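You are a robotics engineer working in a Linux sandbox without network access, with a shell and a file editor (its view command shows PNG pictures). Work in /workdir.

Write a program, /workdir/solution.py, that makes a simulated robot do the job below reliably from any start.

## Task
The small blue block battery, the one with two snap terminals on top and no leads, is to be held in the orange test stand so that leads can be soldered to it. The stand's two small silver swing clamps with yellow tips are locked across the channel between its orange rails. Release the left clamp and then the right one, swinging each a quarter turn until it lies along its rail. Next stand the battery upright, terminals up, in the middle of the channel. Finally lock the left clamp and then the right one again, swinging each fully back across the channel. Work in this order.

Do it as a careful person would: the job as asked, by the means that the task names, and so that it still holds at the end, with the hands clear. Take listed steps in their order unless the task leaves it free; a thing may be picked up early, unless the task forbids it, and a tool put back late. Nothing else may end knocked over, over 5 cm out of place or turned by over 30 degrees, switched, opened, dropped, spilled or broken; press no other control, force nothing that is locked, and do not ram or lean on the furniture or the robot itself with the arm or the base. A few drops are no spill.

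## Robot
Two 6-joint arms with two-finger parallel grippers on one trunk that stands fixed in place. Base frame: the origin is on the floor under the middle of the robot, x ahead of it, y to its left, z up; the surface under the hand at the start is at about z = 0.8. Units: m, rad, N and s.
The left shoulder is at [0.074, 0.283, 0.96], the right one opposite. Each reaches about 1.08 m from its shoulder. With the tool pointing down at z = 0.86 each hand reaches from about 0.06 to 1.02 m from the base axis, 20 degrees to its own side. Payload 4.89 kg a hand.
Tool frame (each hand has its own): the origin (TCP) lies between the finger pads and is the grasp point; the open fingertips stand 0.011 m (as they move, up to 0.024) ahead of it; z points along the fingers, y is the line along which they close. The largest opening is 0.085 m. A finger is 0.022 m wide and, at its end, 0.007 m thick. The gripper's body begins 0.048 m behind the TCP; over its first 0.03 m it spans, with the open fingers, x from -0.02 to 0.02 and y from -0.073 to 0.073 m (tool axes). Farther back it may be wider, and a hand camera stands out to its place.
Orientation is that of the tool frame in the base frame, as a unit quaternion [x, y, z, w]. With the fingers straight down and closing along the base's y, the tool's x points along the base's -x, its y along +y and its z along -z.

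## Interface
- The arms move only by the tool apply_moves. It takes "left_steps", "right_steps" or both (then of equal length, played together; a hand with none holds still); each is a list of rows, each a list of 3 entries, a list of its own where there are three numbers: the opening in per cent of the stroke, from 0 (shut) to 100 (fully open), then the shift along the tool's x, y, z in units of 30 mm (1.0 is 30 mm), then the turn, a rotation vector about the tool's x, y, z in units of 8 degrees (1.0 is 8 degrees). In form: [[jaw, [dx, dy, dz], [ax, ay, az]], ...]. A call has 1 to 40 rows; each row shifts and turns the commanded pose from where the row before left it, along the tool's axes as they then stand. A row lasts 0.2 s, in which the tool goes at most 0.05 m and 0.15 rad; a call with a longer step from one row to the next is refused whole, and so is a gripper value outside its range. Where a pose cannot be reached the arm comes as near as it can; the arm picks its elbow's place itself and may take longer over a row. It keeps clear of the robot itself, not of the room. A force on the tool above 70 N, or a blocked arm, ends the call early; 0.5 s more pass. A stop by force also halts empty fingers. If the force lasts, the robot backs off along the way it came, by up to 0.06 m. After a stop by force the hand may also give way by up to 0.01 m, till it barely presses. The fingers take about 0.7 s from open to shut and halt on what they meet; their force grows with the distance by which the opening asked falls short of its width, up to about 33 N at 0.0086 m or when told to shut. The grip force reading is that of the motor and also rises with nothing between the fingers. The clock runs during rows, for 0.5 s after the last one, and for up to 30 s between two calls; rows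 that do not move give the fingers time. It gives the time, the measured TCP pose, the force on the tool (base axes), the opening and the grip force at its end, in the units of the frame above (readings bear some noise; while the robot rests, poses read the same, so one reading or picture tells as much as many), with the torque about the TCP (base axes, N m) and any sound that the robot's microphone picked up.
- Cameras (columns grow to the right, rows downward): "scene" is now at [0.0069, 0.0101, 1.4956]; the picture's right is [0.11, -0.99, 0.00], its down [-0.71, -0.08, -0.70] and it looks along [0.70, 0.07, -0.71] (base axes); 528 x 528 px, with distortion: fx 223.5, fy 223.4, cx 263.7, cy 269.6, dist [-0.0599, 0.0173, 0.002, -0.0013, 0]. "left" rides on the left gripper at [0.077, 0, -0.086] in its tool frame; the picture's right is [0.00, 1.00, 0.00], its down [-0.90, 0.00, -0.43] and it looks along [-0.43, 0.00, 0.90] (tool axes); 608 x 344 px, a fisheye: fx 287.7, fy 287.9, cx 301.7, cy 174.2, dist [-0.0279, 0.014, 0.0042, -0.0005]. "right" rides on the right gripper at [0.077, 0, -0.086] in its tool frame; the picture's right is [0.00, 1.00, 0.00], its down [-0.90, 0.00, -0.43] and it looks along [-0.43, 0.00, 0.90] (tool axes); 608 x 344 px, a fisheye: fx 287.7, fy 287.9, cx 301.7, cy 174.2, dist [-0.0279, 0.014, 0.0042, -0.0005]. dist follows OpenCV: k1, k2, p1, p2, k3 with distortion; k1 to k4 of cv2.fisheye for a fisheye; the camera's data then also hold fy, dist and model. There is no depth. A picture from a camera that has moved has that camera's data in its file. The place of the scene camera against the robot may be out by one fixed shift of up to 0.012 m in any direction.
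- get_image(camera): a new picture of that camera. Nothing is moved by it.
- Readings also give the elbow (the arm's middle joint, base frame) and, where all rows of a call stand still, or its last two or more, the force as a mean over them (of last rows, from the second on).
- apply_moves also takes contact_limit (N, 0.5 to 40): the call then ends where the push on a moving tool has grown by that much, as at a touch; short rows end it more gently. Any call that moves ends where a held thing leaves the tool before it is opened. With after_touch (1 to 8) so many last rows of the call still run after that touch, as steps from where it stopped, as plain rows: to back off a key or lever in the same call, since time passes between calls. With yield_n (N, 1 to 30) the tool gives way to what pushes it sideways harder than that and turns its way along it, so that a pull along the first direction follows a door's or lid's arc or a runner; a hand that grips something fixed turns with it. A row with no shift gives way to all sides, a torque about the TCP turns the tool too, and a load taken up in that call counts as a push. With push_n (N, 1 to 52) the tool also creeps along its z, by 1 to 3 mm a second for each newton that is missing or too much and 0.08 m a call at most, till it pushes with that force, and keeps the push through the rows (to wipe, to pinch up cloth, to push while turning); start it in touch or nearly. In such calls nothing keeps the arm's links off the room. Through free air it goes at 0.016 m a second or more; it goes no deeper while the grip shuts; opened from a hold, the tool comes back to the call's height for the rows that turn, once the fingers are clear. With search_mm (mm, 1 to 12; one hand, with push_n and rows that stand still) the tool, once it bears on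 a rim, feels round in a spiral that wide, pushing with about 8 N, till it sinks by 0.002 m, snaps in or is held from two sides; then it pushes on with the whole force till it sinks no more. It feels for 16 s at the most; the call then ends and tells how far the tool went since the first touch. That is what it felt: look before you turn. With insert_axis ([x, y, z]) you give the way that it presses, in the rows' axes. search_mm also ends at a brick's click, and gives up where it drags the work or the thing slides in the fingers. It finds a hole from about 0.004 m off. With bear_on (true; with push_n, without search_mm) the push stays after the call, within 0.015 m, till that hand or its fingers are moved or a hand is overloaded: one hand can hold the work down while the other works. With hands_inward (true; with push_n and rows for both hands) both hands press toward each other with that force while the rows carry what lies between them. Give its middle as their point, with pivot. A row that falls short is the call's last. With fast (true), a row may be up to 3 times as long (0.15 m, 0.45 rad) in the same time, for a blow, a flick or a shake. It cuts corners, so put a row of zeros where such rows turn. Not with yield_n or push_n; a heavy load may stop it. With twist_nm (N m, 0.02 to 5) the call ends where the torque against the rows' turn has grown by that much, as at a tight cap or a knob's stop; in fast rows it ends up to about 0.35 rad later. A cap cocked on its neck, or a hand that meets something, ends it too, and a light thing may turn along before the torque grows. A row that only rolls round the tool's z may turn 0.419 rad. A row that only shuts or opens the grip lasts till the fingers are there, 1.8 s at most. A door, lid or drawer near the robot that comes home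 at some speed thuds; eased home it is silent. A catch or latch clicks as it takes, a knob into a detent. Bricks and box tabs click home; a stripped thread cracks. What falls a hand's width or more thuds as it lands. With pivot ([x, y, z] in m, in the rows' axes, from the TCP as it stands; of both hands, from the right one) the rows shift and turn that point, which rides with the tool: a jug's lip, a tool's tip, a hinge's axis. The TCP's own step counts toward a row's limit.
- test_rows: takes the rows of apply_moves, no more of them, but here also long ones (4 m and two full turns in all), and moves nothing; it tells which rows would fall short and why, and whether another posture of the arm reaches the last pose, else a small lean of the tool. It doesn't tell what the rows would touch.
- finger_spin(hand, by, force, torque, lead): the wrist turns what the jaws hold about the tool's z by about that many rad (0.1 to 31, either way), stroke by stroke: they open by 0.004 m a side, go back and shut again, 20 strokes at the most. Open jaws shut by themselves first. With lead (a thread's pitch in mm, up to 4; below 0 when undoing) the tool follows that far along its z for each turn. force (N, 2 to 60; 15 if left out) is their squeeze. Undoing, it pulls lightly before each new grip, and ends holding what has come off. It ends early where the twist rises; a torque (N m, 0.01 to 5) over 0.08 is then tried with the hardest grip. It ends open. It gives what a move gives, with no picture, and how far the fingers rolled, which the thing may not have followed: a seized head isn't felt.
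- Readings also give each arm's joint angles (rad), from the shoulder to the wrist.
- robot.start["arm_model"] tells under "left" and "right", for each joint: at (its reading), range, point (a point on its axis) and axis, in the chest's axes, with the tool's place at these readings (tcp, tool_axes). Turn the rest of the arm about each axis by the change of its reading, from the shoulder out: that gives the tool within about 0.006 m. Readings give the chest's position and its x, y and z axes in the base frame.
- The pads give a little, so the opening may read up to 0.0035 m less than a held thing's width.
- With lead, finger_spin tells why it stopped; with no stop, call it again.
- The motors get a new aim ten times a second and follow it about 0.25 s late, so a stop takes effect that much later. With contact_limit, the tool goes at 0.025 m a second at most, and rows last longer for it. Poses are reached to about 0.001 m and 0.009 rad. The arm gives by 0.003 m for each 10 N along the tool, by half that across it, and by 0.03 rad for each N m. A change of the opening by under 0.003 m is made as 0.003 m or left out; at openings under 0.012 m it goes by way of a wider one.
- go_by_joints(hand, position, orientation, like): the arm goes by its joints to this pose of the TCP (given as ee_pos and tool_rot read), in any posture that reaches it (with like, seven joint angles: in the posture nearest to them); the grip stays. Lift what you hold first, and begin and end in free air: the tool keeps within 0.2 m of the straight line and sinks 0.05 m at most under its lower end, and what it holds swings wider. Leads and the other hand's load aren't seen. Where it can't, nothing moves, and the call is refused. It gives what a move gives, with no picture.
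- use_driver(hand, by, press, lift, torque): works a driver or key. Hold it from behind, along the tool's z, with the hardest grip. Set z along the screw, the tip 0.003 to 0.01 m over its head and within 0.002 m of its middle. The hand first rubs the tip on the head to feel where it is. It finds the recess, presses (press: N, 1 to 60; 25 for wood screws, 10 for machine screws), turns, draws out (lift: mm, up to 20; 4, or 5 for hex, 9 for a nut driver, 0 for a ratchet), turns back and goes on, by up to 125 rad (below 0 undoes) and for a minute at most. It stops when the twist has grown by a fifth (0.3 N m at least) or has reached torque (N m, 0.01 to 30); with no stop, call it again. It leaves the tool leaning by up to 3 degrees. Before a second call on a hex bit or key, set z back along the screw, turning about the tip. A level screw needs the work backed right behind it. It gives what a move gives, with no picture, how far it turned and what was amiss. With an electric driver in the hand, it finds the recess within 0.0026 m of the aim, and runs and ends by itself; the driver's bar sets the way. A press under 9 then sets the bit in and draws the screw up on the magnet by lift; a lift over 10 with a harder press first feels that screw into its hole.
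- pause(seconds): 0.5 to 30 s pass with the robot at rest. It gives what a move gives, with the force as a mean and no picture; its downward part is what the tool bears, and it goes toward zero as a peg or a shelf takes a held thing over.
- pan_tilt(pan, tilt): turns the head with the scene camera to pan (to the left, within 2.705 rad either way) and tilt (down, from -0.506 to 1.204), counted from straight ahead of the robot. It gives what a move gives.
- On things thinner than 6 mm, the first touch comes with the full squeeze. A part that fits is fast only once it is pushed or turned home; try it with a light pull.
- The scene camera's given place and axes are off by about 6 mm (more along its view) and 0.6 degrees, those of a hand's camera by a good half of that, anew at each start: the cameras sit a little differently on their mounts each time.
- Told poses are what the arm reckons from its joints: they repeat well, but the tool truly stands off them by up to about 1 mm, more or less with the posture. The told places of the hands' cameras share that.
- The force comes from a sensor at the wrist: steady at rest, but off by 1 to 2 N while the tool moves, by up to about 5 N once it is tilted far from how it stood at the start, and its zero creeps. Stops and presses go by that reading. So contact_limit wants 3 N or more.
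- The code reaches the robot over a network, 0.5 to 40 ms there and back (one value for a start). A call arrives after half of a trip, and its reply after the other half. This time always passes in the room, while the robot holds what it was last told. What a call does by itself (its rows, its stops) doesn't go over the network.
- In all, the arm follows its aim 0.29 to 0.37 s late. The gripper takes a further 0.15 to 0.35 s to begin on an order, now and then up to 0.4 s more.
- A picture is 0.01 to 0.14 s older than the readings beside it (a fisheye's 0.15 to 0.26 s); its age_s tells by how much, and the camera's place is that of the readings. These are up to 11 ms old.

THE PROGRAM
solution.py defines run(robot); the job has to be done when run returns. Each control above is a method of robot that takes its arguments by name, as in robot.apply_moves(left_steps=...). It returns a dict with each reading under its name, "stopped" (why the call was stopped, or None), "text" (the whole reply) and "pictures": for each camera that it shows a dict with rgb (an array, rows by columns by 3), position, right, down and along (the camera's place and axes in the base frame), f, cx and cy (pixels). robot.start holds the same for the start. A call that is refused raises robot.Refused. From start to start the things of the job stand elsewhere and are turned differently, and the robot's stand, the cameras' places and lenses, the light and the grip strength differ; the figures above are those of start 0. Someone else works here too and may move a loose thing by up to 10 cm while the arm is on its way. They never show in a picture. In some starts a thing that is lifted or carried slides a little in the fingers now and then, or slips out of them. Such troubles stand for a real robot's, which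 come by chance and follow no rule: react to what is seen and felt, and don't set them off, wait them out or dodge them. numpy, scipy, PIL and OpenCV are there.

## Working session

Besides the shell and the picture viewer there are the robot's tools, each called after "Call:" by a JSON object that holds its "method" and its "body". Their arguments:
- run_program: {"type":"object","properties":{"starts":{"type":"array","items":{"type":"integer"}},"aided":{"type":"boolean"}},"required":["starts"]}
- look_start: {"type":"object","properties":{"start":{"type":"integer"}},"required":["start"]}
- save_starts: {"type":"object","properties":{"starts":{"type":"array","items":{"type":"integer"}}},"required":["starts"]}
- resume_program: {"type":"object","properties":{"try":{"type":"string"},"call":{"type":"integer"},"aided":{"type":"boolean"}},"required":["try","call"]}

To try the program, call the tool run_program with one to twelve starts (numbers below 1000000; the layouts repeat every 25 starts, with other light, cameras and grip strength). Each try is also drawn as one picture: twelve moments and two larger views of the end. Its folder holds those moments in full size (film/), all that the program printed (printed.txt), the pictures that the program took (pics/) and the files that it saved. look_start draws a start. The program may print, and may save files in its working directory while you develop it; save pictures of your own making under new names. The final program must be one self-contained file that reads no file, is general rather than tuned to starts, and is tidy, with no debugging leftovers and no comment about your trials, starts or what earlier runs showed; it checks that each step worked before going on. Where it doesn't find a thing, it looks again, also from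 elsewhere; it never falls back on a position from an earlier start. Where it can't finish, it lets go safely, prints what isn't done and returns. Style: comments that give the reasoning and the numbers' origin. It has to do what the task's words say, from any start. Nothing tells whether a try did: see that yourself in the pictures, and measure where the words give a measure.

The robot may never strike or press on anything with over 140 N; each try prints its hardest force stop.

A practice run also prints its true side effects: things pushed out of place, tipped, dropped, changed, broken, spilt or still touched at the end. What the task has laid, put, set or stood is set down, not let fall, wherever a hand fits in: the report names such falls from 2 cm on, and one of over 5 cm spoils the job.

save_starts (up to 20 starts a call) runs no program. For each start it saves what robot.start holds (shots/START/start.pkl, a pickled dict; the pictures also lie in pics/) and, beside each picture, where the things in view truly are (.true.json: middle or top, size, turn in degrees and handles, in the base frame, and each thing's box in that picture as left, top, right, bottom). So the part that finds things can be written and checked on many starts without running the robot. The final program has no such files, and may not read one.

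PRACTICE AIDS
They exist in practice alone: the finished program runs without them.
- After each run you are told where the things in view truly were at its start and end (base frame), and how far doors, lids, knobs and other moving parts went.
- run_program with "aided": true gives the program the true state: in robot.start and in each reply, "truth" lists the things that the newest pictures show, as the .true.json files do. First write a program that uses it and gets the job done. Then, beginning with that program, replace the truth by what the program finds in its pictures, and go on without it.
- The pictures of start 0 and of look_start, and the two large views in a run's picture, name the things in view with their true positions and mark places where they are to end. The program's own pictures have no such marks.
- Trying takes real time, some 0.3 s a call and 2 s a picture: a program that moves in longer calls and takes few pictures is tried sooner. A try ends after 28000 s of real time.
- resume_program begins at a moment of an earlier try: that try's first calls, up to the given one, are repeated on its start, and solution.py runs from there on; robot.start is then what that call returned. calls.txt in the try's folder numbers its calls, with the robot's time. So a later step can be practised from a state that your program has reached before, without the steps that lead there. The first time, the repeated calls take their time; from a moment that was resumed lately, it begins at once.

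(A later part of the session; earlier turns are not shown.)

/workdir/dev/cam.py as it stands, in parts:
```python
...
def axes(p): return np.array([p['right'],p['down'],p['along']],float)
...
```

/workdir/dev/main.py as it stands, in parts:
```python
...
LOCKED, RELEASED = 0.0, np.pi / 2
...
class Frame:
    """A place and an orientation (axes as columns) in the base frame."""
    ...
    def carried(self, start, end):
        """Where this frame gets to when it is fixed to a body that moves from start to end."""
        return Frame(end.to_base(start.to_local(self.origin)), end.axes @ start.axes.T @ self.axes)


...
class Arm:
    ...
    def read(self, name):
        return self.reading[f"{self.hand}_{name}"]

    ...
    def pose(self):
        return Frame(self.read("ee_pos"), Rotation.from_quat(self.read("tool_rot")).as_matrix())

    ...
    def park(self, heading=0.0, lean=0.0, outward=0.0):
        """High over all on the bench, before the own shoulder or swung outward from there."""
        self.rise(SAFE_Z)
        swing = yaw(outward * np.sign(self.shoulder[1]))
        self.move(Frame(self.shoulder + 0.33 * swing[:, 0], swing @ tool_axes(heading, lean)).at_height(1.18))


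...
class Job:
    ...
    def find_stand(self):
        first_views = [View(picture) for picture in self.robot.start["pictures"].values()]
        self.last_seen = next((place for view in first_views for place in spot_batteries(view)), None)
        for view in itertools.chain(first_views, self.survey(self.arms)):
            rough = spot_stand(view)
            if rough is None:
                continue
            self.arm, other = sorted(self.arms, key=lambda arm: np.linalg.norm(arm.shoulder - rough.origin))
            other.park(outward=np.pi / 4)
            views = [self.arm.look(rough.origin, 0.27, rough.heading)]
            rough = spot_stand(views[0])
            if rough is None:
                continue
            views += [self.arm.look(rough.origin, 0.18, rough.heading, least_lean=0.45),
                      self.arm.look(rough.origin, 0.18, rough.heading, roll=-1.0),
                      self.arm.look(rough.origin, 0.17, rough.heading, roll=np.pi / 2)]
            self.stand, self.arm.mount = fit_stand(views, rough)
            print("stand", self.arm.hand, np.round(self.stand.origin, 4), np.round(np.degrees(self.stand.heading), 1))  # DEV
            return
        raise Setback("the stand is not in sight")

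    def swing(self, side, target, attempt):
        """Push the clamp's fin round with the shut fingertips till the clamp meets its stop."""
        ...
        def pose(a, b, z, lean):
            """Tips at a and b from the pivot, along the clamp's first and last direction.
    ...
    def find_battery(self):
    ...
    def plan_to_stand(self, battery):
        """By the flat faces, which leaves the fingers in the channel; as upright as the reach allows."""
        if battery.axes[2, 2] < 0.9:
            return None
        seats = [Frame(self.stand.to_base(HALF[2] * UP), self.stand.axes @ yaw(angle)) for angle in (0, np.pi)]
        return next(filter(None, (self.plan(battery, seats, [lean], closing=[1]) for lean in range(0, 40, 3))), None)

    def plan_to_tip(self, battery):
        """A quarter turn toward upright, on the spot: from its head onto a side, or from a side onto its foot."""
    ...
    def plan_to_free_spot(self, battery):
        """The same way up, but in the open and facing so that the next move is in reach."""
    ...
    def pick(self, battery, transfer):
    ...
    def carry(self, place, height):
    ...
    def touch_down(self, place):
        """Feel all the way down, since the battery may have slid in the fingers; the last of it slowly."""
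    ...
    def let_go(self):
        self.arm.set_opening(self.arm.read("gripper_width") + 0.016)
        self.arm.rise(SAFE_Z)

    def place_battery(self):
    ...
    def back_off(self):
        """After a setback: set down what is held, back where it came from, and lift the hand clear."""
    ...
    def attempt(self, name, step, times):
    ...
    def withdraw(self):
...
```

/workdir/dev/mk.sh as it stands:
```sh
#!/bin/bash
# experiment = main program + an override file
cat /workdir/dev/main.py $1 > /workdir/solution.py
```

Call:
{"method": "run_program", "body": {"starts": [12,9,11,17], "aided": true}}

```text
start 12: the program ran to its end; ended at 59 s after 536 calls; force stops 0; side effects: none; picture: runs/022_start12/film.png
truly, at the start (base frame, m): left stand clamp middle [0.669, 0.111, 0.848], turned to 90.0 degrees (shut 0.0, open 90.0); right stand clamp middle [0.691, 0.068, 0.848], turned to 90.0 degrees (shut 0.0, open 90.0); block battery middle [0.286, -0.216, 0.824], turned 136.0 degrees; test stand channel top [0.68, 0.09, 0.84], turned -90.0 degrees; supply power key middle [0.698, 0.347, 0.876], slid to -0.0 (shut 0.0, open 0.002); spray bottle trigger middle [0.817, 0.52, 1.025], turned to -0.0 degrees (shut 0.0, open 20.0); voltage knob middle [0.693, 0.288, 0.864], turned to 0.0 degrees (shut 0.0, open 240.0); supply output key middle [0.698, 0.347, 0.845], slid to -0.0 (shut 0.0, open 0.002); bench power supply middle [0.792, 0.31, 0.876], turned -90.0 degrees; spray bottle middle [0.78, 0.52, 0.935], turned 180.0 degrees; sponge middle [0.63, 0.51, 0.816]; servo horn middle [0.501, 0.276, 0.84], turned to -31.0 degrees (shut -60.0, open 60.0); servo middle [0.495, 0.27, 0.819], turned -90.0 degrees; supply lead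 middle [0.601, 0.206, 0.805]; first brushless motor middle [0.563, -0.19, 0.817], turned -85.0 degrees; motor lead middle [0.558, -0.18, 0.814]
truly, at the end (base frame, m): block battery middle [0.286, -0.216, 0.824], turned 136.0 degrees; test stand channel top [0.68, 0.09, 0.84], turned -90.0 degrees; servo horn middle [0.501, 0.276, 0.84], turned to -31.0 degrees (shut -60.0, open 60.0); servo middle [0.495, 0.27, 0.819], turned -90.0 degrees; sponge middle [0.63, 0.51, 0.816]
truly, parts that move: left stand clamp turns from 0 (shut) to 90 (open) degrees: 90 at the start, 90 to 90 on the way, 90 at the end; right stand clamp turns from 0 (shut) to 90 (open) degrees: 90 at the start, 90 to 90 on the way, 90 at the end; supply power key slides from 0 (shut) to 2 (open) mm: -0 at the start, -0 to -0 on the way, -0 at the end; spray bottle trigger turns from 0 (shut) to 20 (open) degrees: -0 at the start, -0 to -0 on the way, -0 at the end; voltage knob turns from 0 (shut) to 240 (open) degrees: 0 at the start, 0 to 0 on the way, 0 at the end; supply output key slides from 0 (shut) to 2 (open) mm: -0 at the start, -0 to -0 on the way, -0 at the end; servo horn turns from -60 (shut) to 60 (open) degrees: -31 at the start, -31 to -31 on the way, -31 at the end; tachometer power key slides from 0 (shut) to 2 (open) mm: -0 at the start, -0 to -0 on the way, -0 at the end
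stand left [0.6813 0.0899 0.8401] -0.3
Done: stand.
ends [np.True_, np.False_] [0.28 0.9 ]
battery [ 0.2873 -0.2163  0.8239] 136.2 [ 0. -0.  1.]
45 0/0 0/0 0/0 12/6 30/-- --/-- --/18 0/0
90 0/0 0/0 0/0 0/0 9/12 21/27 27/21 9/6

start 9: the program ran to its end; ended at 48 s after 110 calls; force stops 0; side effects: none; picture: runs/022_start9/film.png
truly, at the start (base frame, m): left stand clamp middle [0.719, -0.238, 0.848], turned to 90.0 degrees (shut 0.0, open 90.0); right stand clamp middle [0.741, -0.282, 0.848], turned to 90.0 degrees (shut 0.0, open 90.0); block battery middle [0.268, -0.395, 0.824], turned 116.0 degrees; test stand channel top [0.73, -0.26, 0.84], turned -90.0 degrees; tester power key middle [0.547, -0.314, 0.823], slid to -0.0 (shut 0.0, open 0.002); motor lead middle [0.604, -0.521, 0.812]; motor lead middle [0.599, -0.518, 0.809]; first motor bell middle [0.593, -0.541, 0.815], turned to -0.0 degrees (shut 0.0, open 360.0); throttle knob middle [0.567, -0.277, 0.829], turned to 0.0 degrees (shut 0.0, open 240.0); motor lead middle [0.608, -0.53, 0.814]; first brushless motor middle [0.613, -0.54, 0.817], turned -85.0 degrees; servo tester middle [0.56, -0.29, 0.815], turned -90.0 degrees; supply lead socket middle [0.632, -0.311, 0.804], turned 0.0 degrees; second motor bell middle [0.598, -0.606, 0.815], turned to -0.5 degrees (shut 0.0, open 360.0); second brushless motor middle [0.617, -0.6, 0.816], turned -71.0 degrees; servo horn middle [0.551, -0.074, 0.84], turned to -31.0 degrees (shut -60.0, open 60.0)
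truly, at the end (base frame, m): left stand clamp middle [0.719, -0.238, 0.848], turned to 90.0 degrees (shut 0.0, open 90.0); right stand clamp middle [0.741, -0.282, 0.848], turned to 90.0 degrees (shut 0.0, open 90.0); block battery middle [0.268, -0.395, 0.824], turned 116.0 degrees; test stand channel top [0.73, -0.26, 0.84], turned -90.0 degrees; tester power key middle [0.547, -0.314, 0.823], slid to -0.0 (shut 0.0, open 0.002); throttle knob middle [0.567, -0.277, 0.829], turned to 0.0 degrees (shut 0.0, open 240.0); servo tester middle [0.56, -0.29, 0.815], turned -90.0 degrees; first motor bell middle [0.593, -0.541, 0.815], turned to -0.0 degrees (shut 0.0, open 360.0); motor lead middle [0.599, -0.518, 0.809]; motor lead middle [0.604, -0.521, 0.812]; first brushless motor middle [0.613, -0.54, 0.817], turned -85.0 degrees
truly, parts that move: left stand clamp turns from 0 (shut) to 90 (open) degrees: 90 at the start, 90 to 90 on the way, 90 at the end; right stand clamp turns from 0 (shut) to 90 (open) degrees: 90 at the start, 90 to 90 on the way, 90 at the end; tester power key slides from 0 (shut) to 2 (open) mm: -0 at the start, -0 to -0 on the way, -0 at the end; first motor bell turns from 0 (shut) to 360 (open) degrees: -0 at the start, -0 to -0 on the way, -0 at the end; throttle knob turns from 0 (shut) to 240 (open) degrees: 0 at the start, 0 to 0 on the way, 0 at the end; second motor bell turns from 0 (shut) to 360 (open) degrees: -0.5 at the start, -0.5 to -0.5 on the way, -0.5 at the end; servo horn turns from -60 (shut) to 60 (open) degrees: -31 at the start, -31 to -31 on the way, -31 at the end; tachometer power key slides from 0 (shut) to 2 (open) mm: -0 at the start, -0 to -0 on the way, -0 at the end
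stand right [ 0.7295 -0.2594  0.8397] -0.4
Done: stand.
ends [np.True_, np.False_] [0.28 0.78]
battery [ 0.2678 -0.3943  0.8229] 115.6 [ 0. -0.  1.]
45 0/0 0/0 0/0 --/-- --/-- --/27 --/6 0/0
90 0/0 0/0 0/0 --/-- --/-- --/27 --/6 0/0

start 11: the program ran to its end; ended at 39 s after 64 calls; force stops 0; side effects: none; picture: runs/022_start11/film.png
truly, at the start (base frame, m): left stand clamp middle [0.669, 0.011, 0.848], turned to 90.0 degrees (shut 0.0, open 90.0); right stand clamp middle [0.691, -0.032, 0.848], turned to 90.0 degrees (shut 0.0, open 90.0); block battery middle [0.215, -0.028, 0.824], turned -128.0 degrees; test stand channel top [0.68, -0.01, 0.84], turned -90.0 degrees; servo horn middle [0.501, 0.176, 0.84], turned to -31.0 degrees (shut -60.0, open 60.0); voltage knob middle [0.693, 0.188, 0.864], turned to 0.0 degrees (shut 0.0, open 240.0); servo middle [0.495, 0.17, 0.819], turned -90.0 degrees; supply power key middle [0.698, 0.247, 0.876], slid to -0.0 (shut 0.0, open 0.002); supply lead middle [0.601, 0.106, 0.805]; servo lead middle [0.503, 0.096, 0.801]; supply lead middle [0.607, 0.093, 0.805]; supply output key middle [0.698, 0.247, 0.845], slid to -0.0 (shut 0.0, open 0.002); motor lead middle [0.558, -0.28, 0.814]; motor lead middle [0.554, -0.271, 0.812]; first motor bell middle [0.543, -0.291, 0.815], turned to -0.0 degrees (shut 0.0, open 360.0); first brushless motor middle [0.563, -0.29, 0.817], turned -85.0 degrees
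truly, at the end (base frame, m): left stand clamp middle [0.669, 0.011, 0.848], turned to 90.0 degrees (shut 0.0, open 90.0); right stand clamp middle [0.691, -0.032, 0.848], turned to 90.0 degrees (shut 0.0, open 90.0); block battery middle [0.215, -0.028, 0.824], turned -128.0 degrees; test stand channel top [0.68, -0.01, 0.84], turned -90.0 degrees; third propeller nut middle [0.513, -0.416, 0.813], turned -85.0 degrees; fourth propeller nut middle [0.52, -0.442, 0.814], turned -112.0 degrees; fifth propeller nut middle [0.511, -0.494, 0.814], turned -102.0 degrees; fourth propeller washer middle [0.529, -0.446, 0.814], turned -111.0 degrees; third motor phase b bullet plug middle [0.504, -0.451, 0.805], turned 93.0 degrees; second propeller nut middle [0.52, -0.366, 0.813], turned -71.0 degrees; third motor phase a bullet plug middle [0.5, -0.435, 0.803], turned 82.0 degrees; fifth propeller washer middle [0.516, -0.495, 0.814], turned -102.0 degrees; second propeller washer middle [0.524, -0.364, 0.813], turned -72.0 degrees; third motor bell middle [0.541, -0.414, 0.815], turned to -0.0 degrees (shut 0.0, open 360.0); fourth motor bell middle [0.551, -0.454, 0.814], turned to 0.1 degrees (shut 0.0, open 360.0); third brushless motor middle [0.56, -0.412, 0.816], turned -85.0 degrees
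truly, parts that move: left stand clamp turns from 0 (shut) to 90 (open) degrees: 90 at the start, 90 to 90 on the way, 90 at the end; right stand clamp turns from 0 (shut) to 90 (open) degrees: 90 at the start, 90 to 90 on the way, 90 at the end; servo horn turns from -60 (shut) to 60 (open) degrees: -31 at the start, -31 to -31 on the way, -31 at the end; voltage knob turns from 0 (shut) to 240 (open) degrees: 0 at the start, 0 to 0 on the way, 0 at the end; supply power key slides from 0 (shut) to 2 (open) mm: -0 at the start, -0 to -0 on the way, -0 at the end; supply output key slides from 0 (shut) to 2 (open) mm: -0 at the start, -0 to -0 on the way, -0 at the end; first motor bell turns from 0 (shut) to 360 (open) degrees: -0 at the start, -0 to -0 on the way, -0 at the end; tester power key slides from 0 (shut) to 2 (open) mm: -0 at the start, -0 to -0 on the way, -0 at the end
stand right [ 0.6802 -0.0096  0.8395] 0.2
Done: stand.
ends [np.True_, np.False_] [0.26 0.67]
battery [ 0.2152 -0.0273  0.822 ] 51.2 [ 0. -0.  1.]
45 0/0 0/0 0/0 0/0 0/0 0/0 0/0 0/0
90 0/0 0/0 0/0 0/0 0/0 0/0 0/0 0/0

start 17: the program ran to its end; ended at 43 s after 88 calls; force stops 0; side effects: none; picture: runs/022_start17/film.png
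truly, at the start (base frame, m): left stand clamp middle [0.719, 0.062, 0.848], turned to 90.0 degrees (shut 0.0, open 90.0); block battery middle [0.279, -0.069, 0.824], turned 45.0 degrees; test stand channel top [0.73, 0.04, 0.84], turned -90.0 degrees; first motor bell middle [0.593, -0.241, 0.815], turned to -0.0 degrees (shut 0.0, open 360.0); motor lead middle [0.604, -0.221, 0.812]; motor lead middle [0.608, -0.23, 0.814]; first brushless motor middle [0.613, -0.24, 0.817], turned -85.0 degrees; motor lead middle [0.599, -0.218, 0.809]; second motor bell middle [0.598, -0.306, 0.815], turned to -0.5 degrees (shut 0.0, open 360.0); second brushless motor middle [0.617, -0.3, 0.816], turned -71.0 degrees; servo horn middle [0.551, 0.226, 0.84], turned to -31.0 degrees (shut -60.0, open 60.0); tester power key middle [0.547, -0.014, 0.823], slid to -0.0 (shut 0.0, open 0.002); motor lead middle [0.619, -0.316, 0.806]; motor lead middle [0.617, -0.321, 0.804]; third motor bell middle [0.591, -0.364, 0.815], turned to -0.0 degrees (shut 0.0, open 360.0); first controller phase a bullet socket middle [0.656, -0.311, 0.808], turned 130.0 degrees
truly, at the end (base frame, m): left stand clamp middle [0.719, 0.062, 0.848], turned to 90.0 degrees (shut 0.0, open 90.0); right stand clamp middle [0.741, 0.018, 0.848], turned to 90.0 degrees (shut 0.0, open 90.0); block battery middle [0.279, -0.069, 0.824], turned 45.0 degrees; test stand channel top [0.73, 0.04, 0.84], turned -90.0 degrees; servo middle [0.545, 0.22, 0.819], turned -90.0 degrees
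truly, parts that move: left stand clamp turns from 0 (shut) to 90 (open) degrees: 90 at the start, 90 to 90 on the way, 90 at the end; first motor bell turns from 0 (shut) to 360 (open) degrees: -0 at the start, -0 to -0 on the way, -0 at the end; second motor bell turns from 0 (shut) to 360 (open) degrees: -0.5 at the start, -0.5 to -0.5 on the way, -0.5 at the end; servo horn turns from -60 (shut) to 60 (open) degrees: -31 at the start, -31 to -31 on the way, -31 at the end; tester power key slides from 0 (shut) to 2 (open) mm: -0 at the start, -0 to -0 on the way, -0 at the end; third motor bell turns from 0 (shut) to 360 (open) degrees: -0 at the start, -0 to -0 on the way, -0 at the end; voltage knob turns from 0 (shut) to 240 (open) degrees: 0 at the start, 0 to 0 on the way, 0 at the end; throttle knob turns from 0 (shut) to 240 (open) degrees: 0 at the start, 0 to 0 on the way, 0 at the end
stand left [0.7305 0.0395 0.8403] -0.2
Done: stand.
ends [np.True_, np.False_] [0.19 0.88]
battery [ 0.28   -0.0692  0.8238] 45.5 [ 0. -0.  1.]
45 0/0 0/0 0/0 0/0 0/0 6/9 0/0 0/0
90 0/0 0/0 0/0 0/0 0/0 0/0 0/0 0/0
```

```bash
cd /workdir/dev; python - <<'E'
s=open('main.py').read()
s=s.replace("""            other.park(outward=np.pi / 4)
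""","""            other.park(outward=np.pi / 2)
""")
open('main.py','w').write(s)
E
cat > ovhead.py <<'E'


def run(robot):
    job = Job(robot)
    job.attempt("stand", lambda _: job.find_stand(), 3)
    arm, stand = job.arm, job.stand
    job.attempt("l", lambda n: job.swing("left", RELEASED, n), 3)
    job.attempt("r", lambda n: job.swing("right", RELEASED, n), 3)
    # a battery that seems to be moved after it was located
    b = job.find_battery()
    fake = Frame(b.origin + [0.05, 0.06, 0], b.axes)
    job.last_seen = fake.origin
    try:
        job.pick(fake, job.plan_to_stand(fake))
    except Setback as e:
        print("=== fake move:", e)
    job.back_off()
    # put it on its head by two quarter turns
    for k in range(4):
        b = job.find_battery()
        if b.axes[2, 2] < -0.9:
            break
        flipped = Frame(b.origin, b.axes * [1, -1, -1])
        t = job.plan_to_tip(flipped) or job.plan_to_free_spot(flipped)
        job.pick(flipped, t)
        place = arm.pose.carried(t.grip, t.place)
        job.carry(place, t.height)
        job.touch_down(place)
        job.let_go()
    print("=== on its head", b.axes[2, 2])
    ok = job.attempt("place", lambda _: job.place_battery(), 5)
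    job.withdraw()
E
./mk.sh ovhead.py
```

```text
(no output)
```

Call:
{"method": "run_program", "body": {"starts": [12,16], "aided": true}}

```text
start 12: the program ran to its end; ended at 407 s after 354 calls; force stops 0; side effects: none; picture: runs/023_start12/film.png
truly, at the start (base frame, m): left stand clamp middle [0.669, 0.111, 0.848], turned to 90.0 degrees (shut 0.0, open 90.0); right stand clamp middle [0.691, 0.068, 0.848], turned to 90.0 degrees (shut 0.0, open 90.0); block battery middle [0.286, -0.216, 0.824], turned 136.0 degrees; test stand channel top [0.68, 0.09, 0.84], turned -90.0 degrees; supply power key middle [0.698, 0.347, 0.876], slid to -0.0 (shut 0.0, open 0.002); spray bottle trigger middle [0.817, 0.52, 1.025], turned to -0.0 degrees (shut 0.0, open 20.0); voltage knob middle [0.693, 0.288, 0.864], turned to 0.0 degrees (shut 0.0, open 240.0); supply output key middle [0.698, 0.347, 0.845], slid to -0.0 (shut 0.0, open 0.002); bench power supply middle [0.792, 0.31, 0.876], turned -90.0 degrees; spray bottle middle [0.78, 0.52, 0.935], turned 180.0 degrees; sponge middle [0.63, 0.51, 0.816]; servo horn middle [0.501, 0.276, 0.84], turned to -31.0 degrees (shut -60.0, open 60.0); servo middle [0.495, 0.27, 0.819], turned -90.0 degrees; supply lead middle [0.601, 0.206, 0.805]; first brushless motor middle [0.563, -0.19, 0.817], turned -85.0 degrees; motor lead middle [0.558, -0.18, 0.814]
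truly, at the end (base frame, m): left stand clamp middle [0.659, 0.122, 0.848], turned to -0.0 degrees (shut 0.0, open 90.0); right stand clamp middle [0.701, 0.058, 0.848], turned to -0.0 degrees (shut 0.0, open 90.0); block battery middle [0.681, 0.089, 0.864], turned 0.0 degrees; test stand channel top [0.68, 0.09, 0.84], turned -90.0 degrees; servo horn middle [0.501, 0.276, 0.84], turned to -31.0 degrees (shut -60.0, open 60.0); servo middle [0.495, 0.27, 0.819], turned -90.0 degrees; supply power key middle [0.698, 0.347, 0.876], slid to -0.0 (shut 0.0, open 0.002); sponge middle [0.63, 0.51, 0.816]
truly, parts that move: left stand clamp turns from 0 (shut) to 90 (open) degrees: 90 at the start, -0 to 90 on the way, -0 at the end; right stand clamp turns from 0 (shut) to 90 (open) degrees: 90 at the start, -0 to 90 on the way, -0 at the end; supply power key slides from 0 (shut) to 2 (open) mm: -0 at the start, -0 to -0 on the way, -0 at the end; spray bottle trigger turns from 0 (shut) to 20 (open) degrees: -0 at the start, -0 to -0 on the way, -0 at the end; voltage knob turns from 0 (shut) to 240 (open) degrees: 0 at the start, 0 to 0 on the way, 0 at the end; supply output key slides from 0 (shut) to 2 (open) mm: -0 at the start, -0 to -0 on the way, -0 at the end; servo horn turns from -60 (shut) to 60 (open) degrees: -31 at the start, -31 to -31 on the way, -31 at the end; tachometer power key slides from 0 (shut) to 2 (open) mm: -0 at the start, -0 to -0 on the way, -0 at the end
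stand left [0.6814 0.09   0.8399] -0.3
Done: stand.
swing left 0 True 12.5 90
Done: l.
swing right 0 True 14.5 90
Done: r.
ends [np.True_, np.False_] [0.26 0.89]
battery [ 0.2872 -0.2167  0.8229] 135.9 [ 0. -0.  1.]
plan 0 1 1 [0.681 0.09  0.862]
=== fake move: the battery is not where it was
ends [np.True_, np.False_] [0.31 0.9 ]
battery [ 0.2872 -0.2165  0.8233] 136.6 [ 0. -0.  1.]
plan -50 1 -1 [ 0.287 -0.217  0.813]
unmoved [-0.8  0.8]
unmoved [-0.7  0.8]
width 0.0178
touch True [0.4 0.3 0. ] [0.2, 0.2, 1.5]
ends [np.True_, np.True_] [0.32 0.88]
battery [ 0.2891 -0.2166  0.8135] -45.7 [ 0.73 -0.68 -0.  ]
plan -50 1 -1 [ 0.289 -0.217  0.823]
unmoved [-0.9  0.7]
unmoved [-0.8  1.1]
width 0.0178
touch True [ 0.4 -0.3  3.4] [0.4, 0.6, 1.4]
ends [np.True_, np.False_] [0.98 0.9 ]
battery [ 0.2909 -0.2179  0.8274] 136.2 [-0.  0. -1.]
=== on its head -1.0
ends [np.False_, np.True_] [0.93 0.99]
battery [ 0.2907 -0.2179  0.8276] -44.8 [-0.  0. -1.]
room 0.036362797
spot [ 0.332 -0.106  0.8  ] 0.09993799 0.5917178582828236
plan -50 1 -1 [ 0.332 -0.106  0.813]
plan -50 1 1 [ 0.332 -0.106  0.813]
plan -50 1 -1 [ 0.332 -0.106  0.813]
plan -50 1 1 [ 0.332 -0.106  0.813]
plan -50 1 -1 [ 0.332 -0.106  0.813]
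plan -50 1 1 [ 0.332 -0.106  0.813]
plan -50 1 -1 [ 0.332 -0.106  0.813]
plan -50 1 1 [ 0.332 -0.106  0.813]
plan -50 1 -1 [ 0.332 -0.106  0.813]
plan -50 1 1 [ 0.332 -0.106  0.813]
plan -50 1 -1 [ 0.332 -0.106  0.813]
plan -50 1 1 [ 0.332 -0.106  0.813]
plan -5 1 1 [ 0.332 -0.106  0.823]
unmoved [-0.9  1.1]
unmoved [-1.2  0.9]
width 0.0178
touch True [-1.1  0.9  5.2] [0.0, -0.6, 0.9]
ends [np.False_, np.True_] [0.82 0.99]
battery [ 0.3314 -0.1053  0.8266] 116.1 [-0.  0. -1.]
room 0.1451814
plan -50 1 1 [ 0.331 -0.105  0.813]
unmoved [-1.5  1.1]
unmoved [-1.5  1.4]
width 0.0178
touch True [0.  0.2 1.6] [0.3, -0.1, 0.5]
ends [np.True_, np.True_] [0.91 0.2 ]
battery [ 0.3327 -0.1059  0.813 ] 132.7 [ 0.42 -0.91 -0.  ]
room 0.1467194
plan -50 1 1 [ 0.333 -0.106  0.823]
unmoved [-1.9  2.6]
unmoved [-2.5  3.5]
width 0.0178
touch True [-0.3 -0.1  1.9] [0.3, -0.2, 1.0]
ends [np.True_, np.False_] [0.26 0.96]
battery [ 0.3324 -0.1063  0.8228] 114.7 [ 0. -0.  1.]
plan 0 1 1 [0.681 0.09  0.862]
unmoved [-0.9  0.4]
unmoved [-0.6  0.3]
width 0.0178
touch True [-0.2 -0.2  0.5] [-0.2, 0.4, 1.2]
centre [ 1.9 -1.   0. ] 0.33
ends [np.True_, np.False_] [0.28 0.87]
battery [0.6828 0.089  0.8636] 179.3 [ 0. -0.  1.]
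Done: place.

start 16: the program ran to its end; ended at 323 s after 251 calls; force stops 0; side effects: none; picture: runs/023_start16/film.png
truly, at the start (base frame, m): block battery middle [0.535, -0.359, 0.824], turned 157.0 degrees; test stand channel top [0.83, -0.06, 0.84], turned -90.0 degrees; servo horn middle [0.651, 0.126, 0.84], turned to -31.0 degrees (shut -60.0, open 60.0); servo middle [0.645, 0.12, 0.819], turned -90.0 degrees; first motor bell middle [0.693, -0.341, 0.815], turned to -0.0 degrees (shut 0.0, open 360.0); motor lead middle [0.704, -0.321, 0.812]; motor lead middle [0.699, -0.318, 0.809]; motor lead middle [0.708, -0.33, 0.814]; first brushless motor middle [0.713, -0.34, 0.817], turned -85.0 degrees; second motor bell middle [0.698, -0.406, 0.815], turned to -0.5 degrees (shut 0.0, open 360.0); tester power key middle [0.647, -0.114, 0.823], slid to -0.0 (shut 0.0, open 0.002); second brushless motor middle [0.717, -0.4, 0.816], turned -71.0 degrees; servo lead middle [0.653, 0.046, 0.801]; third motor bell middle [0.691, -0.464, 0.815], turned to -0.0 degrees (shut 0.0, open 360.0); throttle knob middle [0.666, -0.077, 0.829], turned to 0.0 degrees (shut 0.0, open 240.0); third brushless motor middle [0.71, -0.462, 0.816], turned -85.0 degrees
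truly, at the end (base frame, m): block battery middle [0.829, -0.06, 0.864], turned 180.0 degrees; test stand channel top [0.83, -0.06, 0.84], turned -90.0 degrees
truly, parts that move: servo horn turns from -60 (shut) to 60 (open) degrees: -31 at the start, -31 to -31 on the way, -31 at the end; first motor bell turns from 0 (shut) to 360 (open) degrees: -0 at the start, -0 to -0 on the way, -0 at the end; second motor bell turns from 0 (shut) to 360 (open) degrees: -0.5 at the start, -0.5 to -0.5 on the way, -0.5 at the end; tester power key slides from 0 (shut) to 2 (open) mm: -0 at the start, -0 to -0 on the way, -0 at the end; third motor bell turns from 0 (shut) to 360 (open) degrees: -0 at the start, -0 to -0 on the way, -0 at the end; throttle knob turns from 0 (shut) to 240 (open) degrees: 0 at the start, 0 to 0 on the way, 0 at the end; voltage knob turns from 0 (shut) to 240 (open) degrees: 0 at the start, 0 to 0 on the way, 0 at the end; supply power key slides from 0 (shut) to 2 (open) mm: -0 at the start, -0 to -0 on the way, -0 at the end
stand right [ 0.8297 -0.06    0.839 ] -0.1
Done: stand.
swing left 0 True 13.4 90
Done: l.
swing right 0 True 13.4 90
Done: r.
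ends [np.False_, np.True_] [0.83 0.24]
battery [ 0.5354 -0.3589  0.8221] -22.4 [ 0. -0.  1.]
plan 0 1 1 [ 0.83  -0.06   0.861]
=== fake move: the battery is not where it was
ends [np.True_, np.False_] [0.22 0.88]
battery [ 0.5352 -0.3591  0.8222] -22.8 [ 0. -0.  1.]
plan -50 1 -1 [ 0.535 -0.359  0.813]
unmoved [-0.5  0.9]
unmoved [-0.7  0.8]
width 0.0175
touch True [-1.1 -0.5  0.5] [-1.8, -0.8, 0.0]
ends [np.True_, np.True_] [0.87 0.3 ]
battery [ 0.5354 -0.3593  0.8125] 133.8 [-0.92  0.39  0.  ]
plan -50 1 1 [ 0.535 -0.359  0.823]
unmoved [-0.9  1. ]
unmoved [-1.3  1.6]
width 0.0175
touch True [-0.6  0.3  3.9] [-2.1, -0.2, 0.2]
ends [np.True_, np.False_] [0.99 0.92]
battery [ 0.5351 -0.3588  0.8264] 157.2 [-0.  0. -1.]
=== on its head -1.0
ends [np.True_, np.False_] [0.99 0.92]
battery [ 0.5353 -0.3587  0.8257] 157.6 [-0.  0. -1.]
room 0.1347566
plan -50 1 1 [ 0.535 -0.359  0.813]
unmoved [-0.6  0.7]
unmoved [-0.7  0.9]
width 0.0175
touch True [ 0.2 -0.1  0.1] [-2.8, 0.3, 0.1]
ends [np.True_, np.True_] [0.89 0.35]
battery [ 0.5362 -0.3588  0.8123] 134.2 [ 0.92 -0.39 -0.  ]
room 0.13275659
plan -50 1 1 [ 0.536 -0.359  0.823]
unmoved [-1.4  1.4]
unmoved [-1.5  2.1]
width 0.0175
touch True [ 0.  -0.6  0.1] [-2.3, 0.8, 0.2]
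ends [np.True_, np.False_] [0.29 0.87]
battery [ 0.536  -0.3594  0.822 ] -21.7 [ 0. -0.  1.]
plan 0 1 1 [ 0.83  -0.06   0.861]
unmoved [-1.   0.6]
unmoved [-1.   0.2]
width 0.0175
touch True [ 0.  -0.4  0.1] [0.5, 0.3, 0.4]
centre [ 0.1 -0.2  0. ] 0.28
ends [np.True_, np.False_] [0.22 0.87]
battery [ 0.8297 -0.0597  0.8624] -0.4 [ 0. -0.  1.]
Done: place.
```

```bash
cd /workdir/dev; ./mk.sh ovdrop.py
```

```text
(no output)
```

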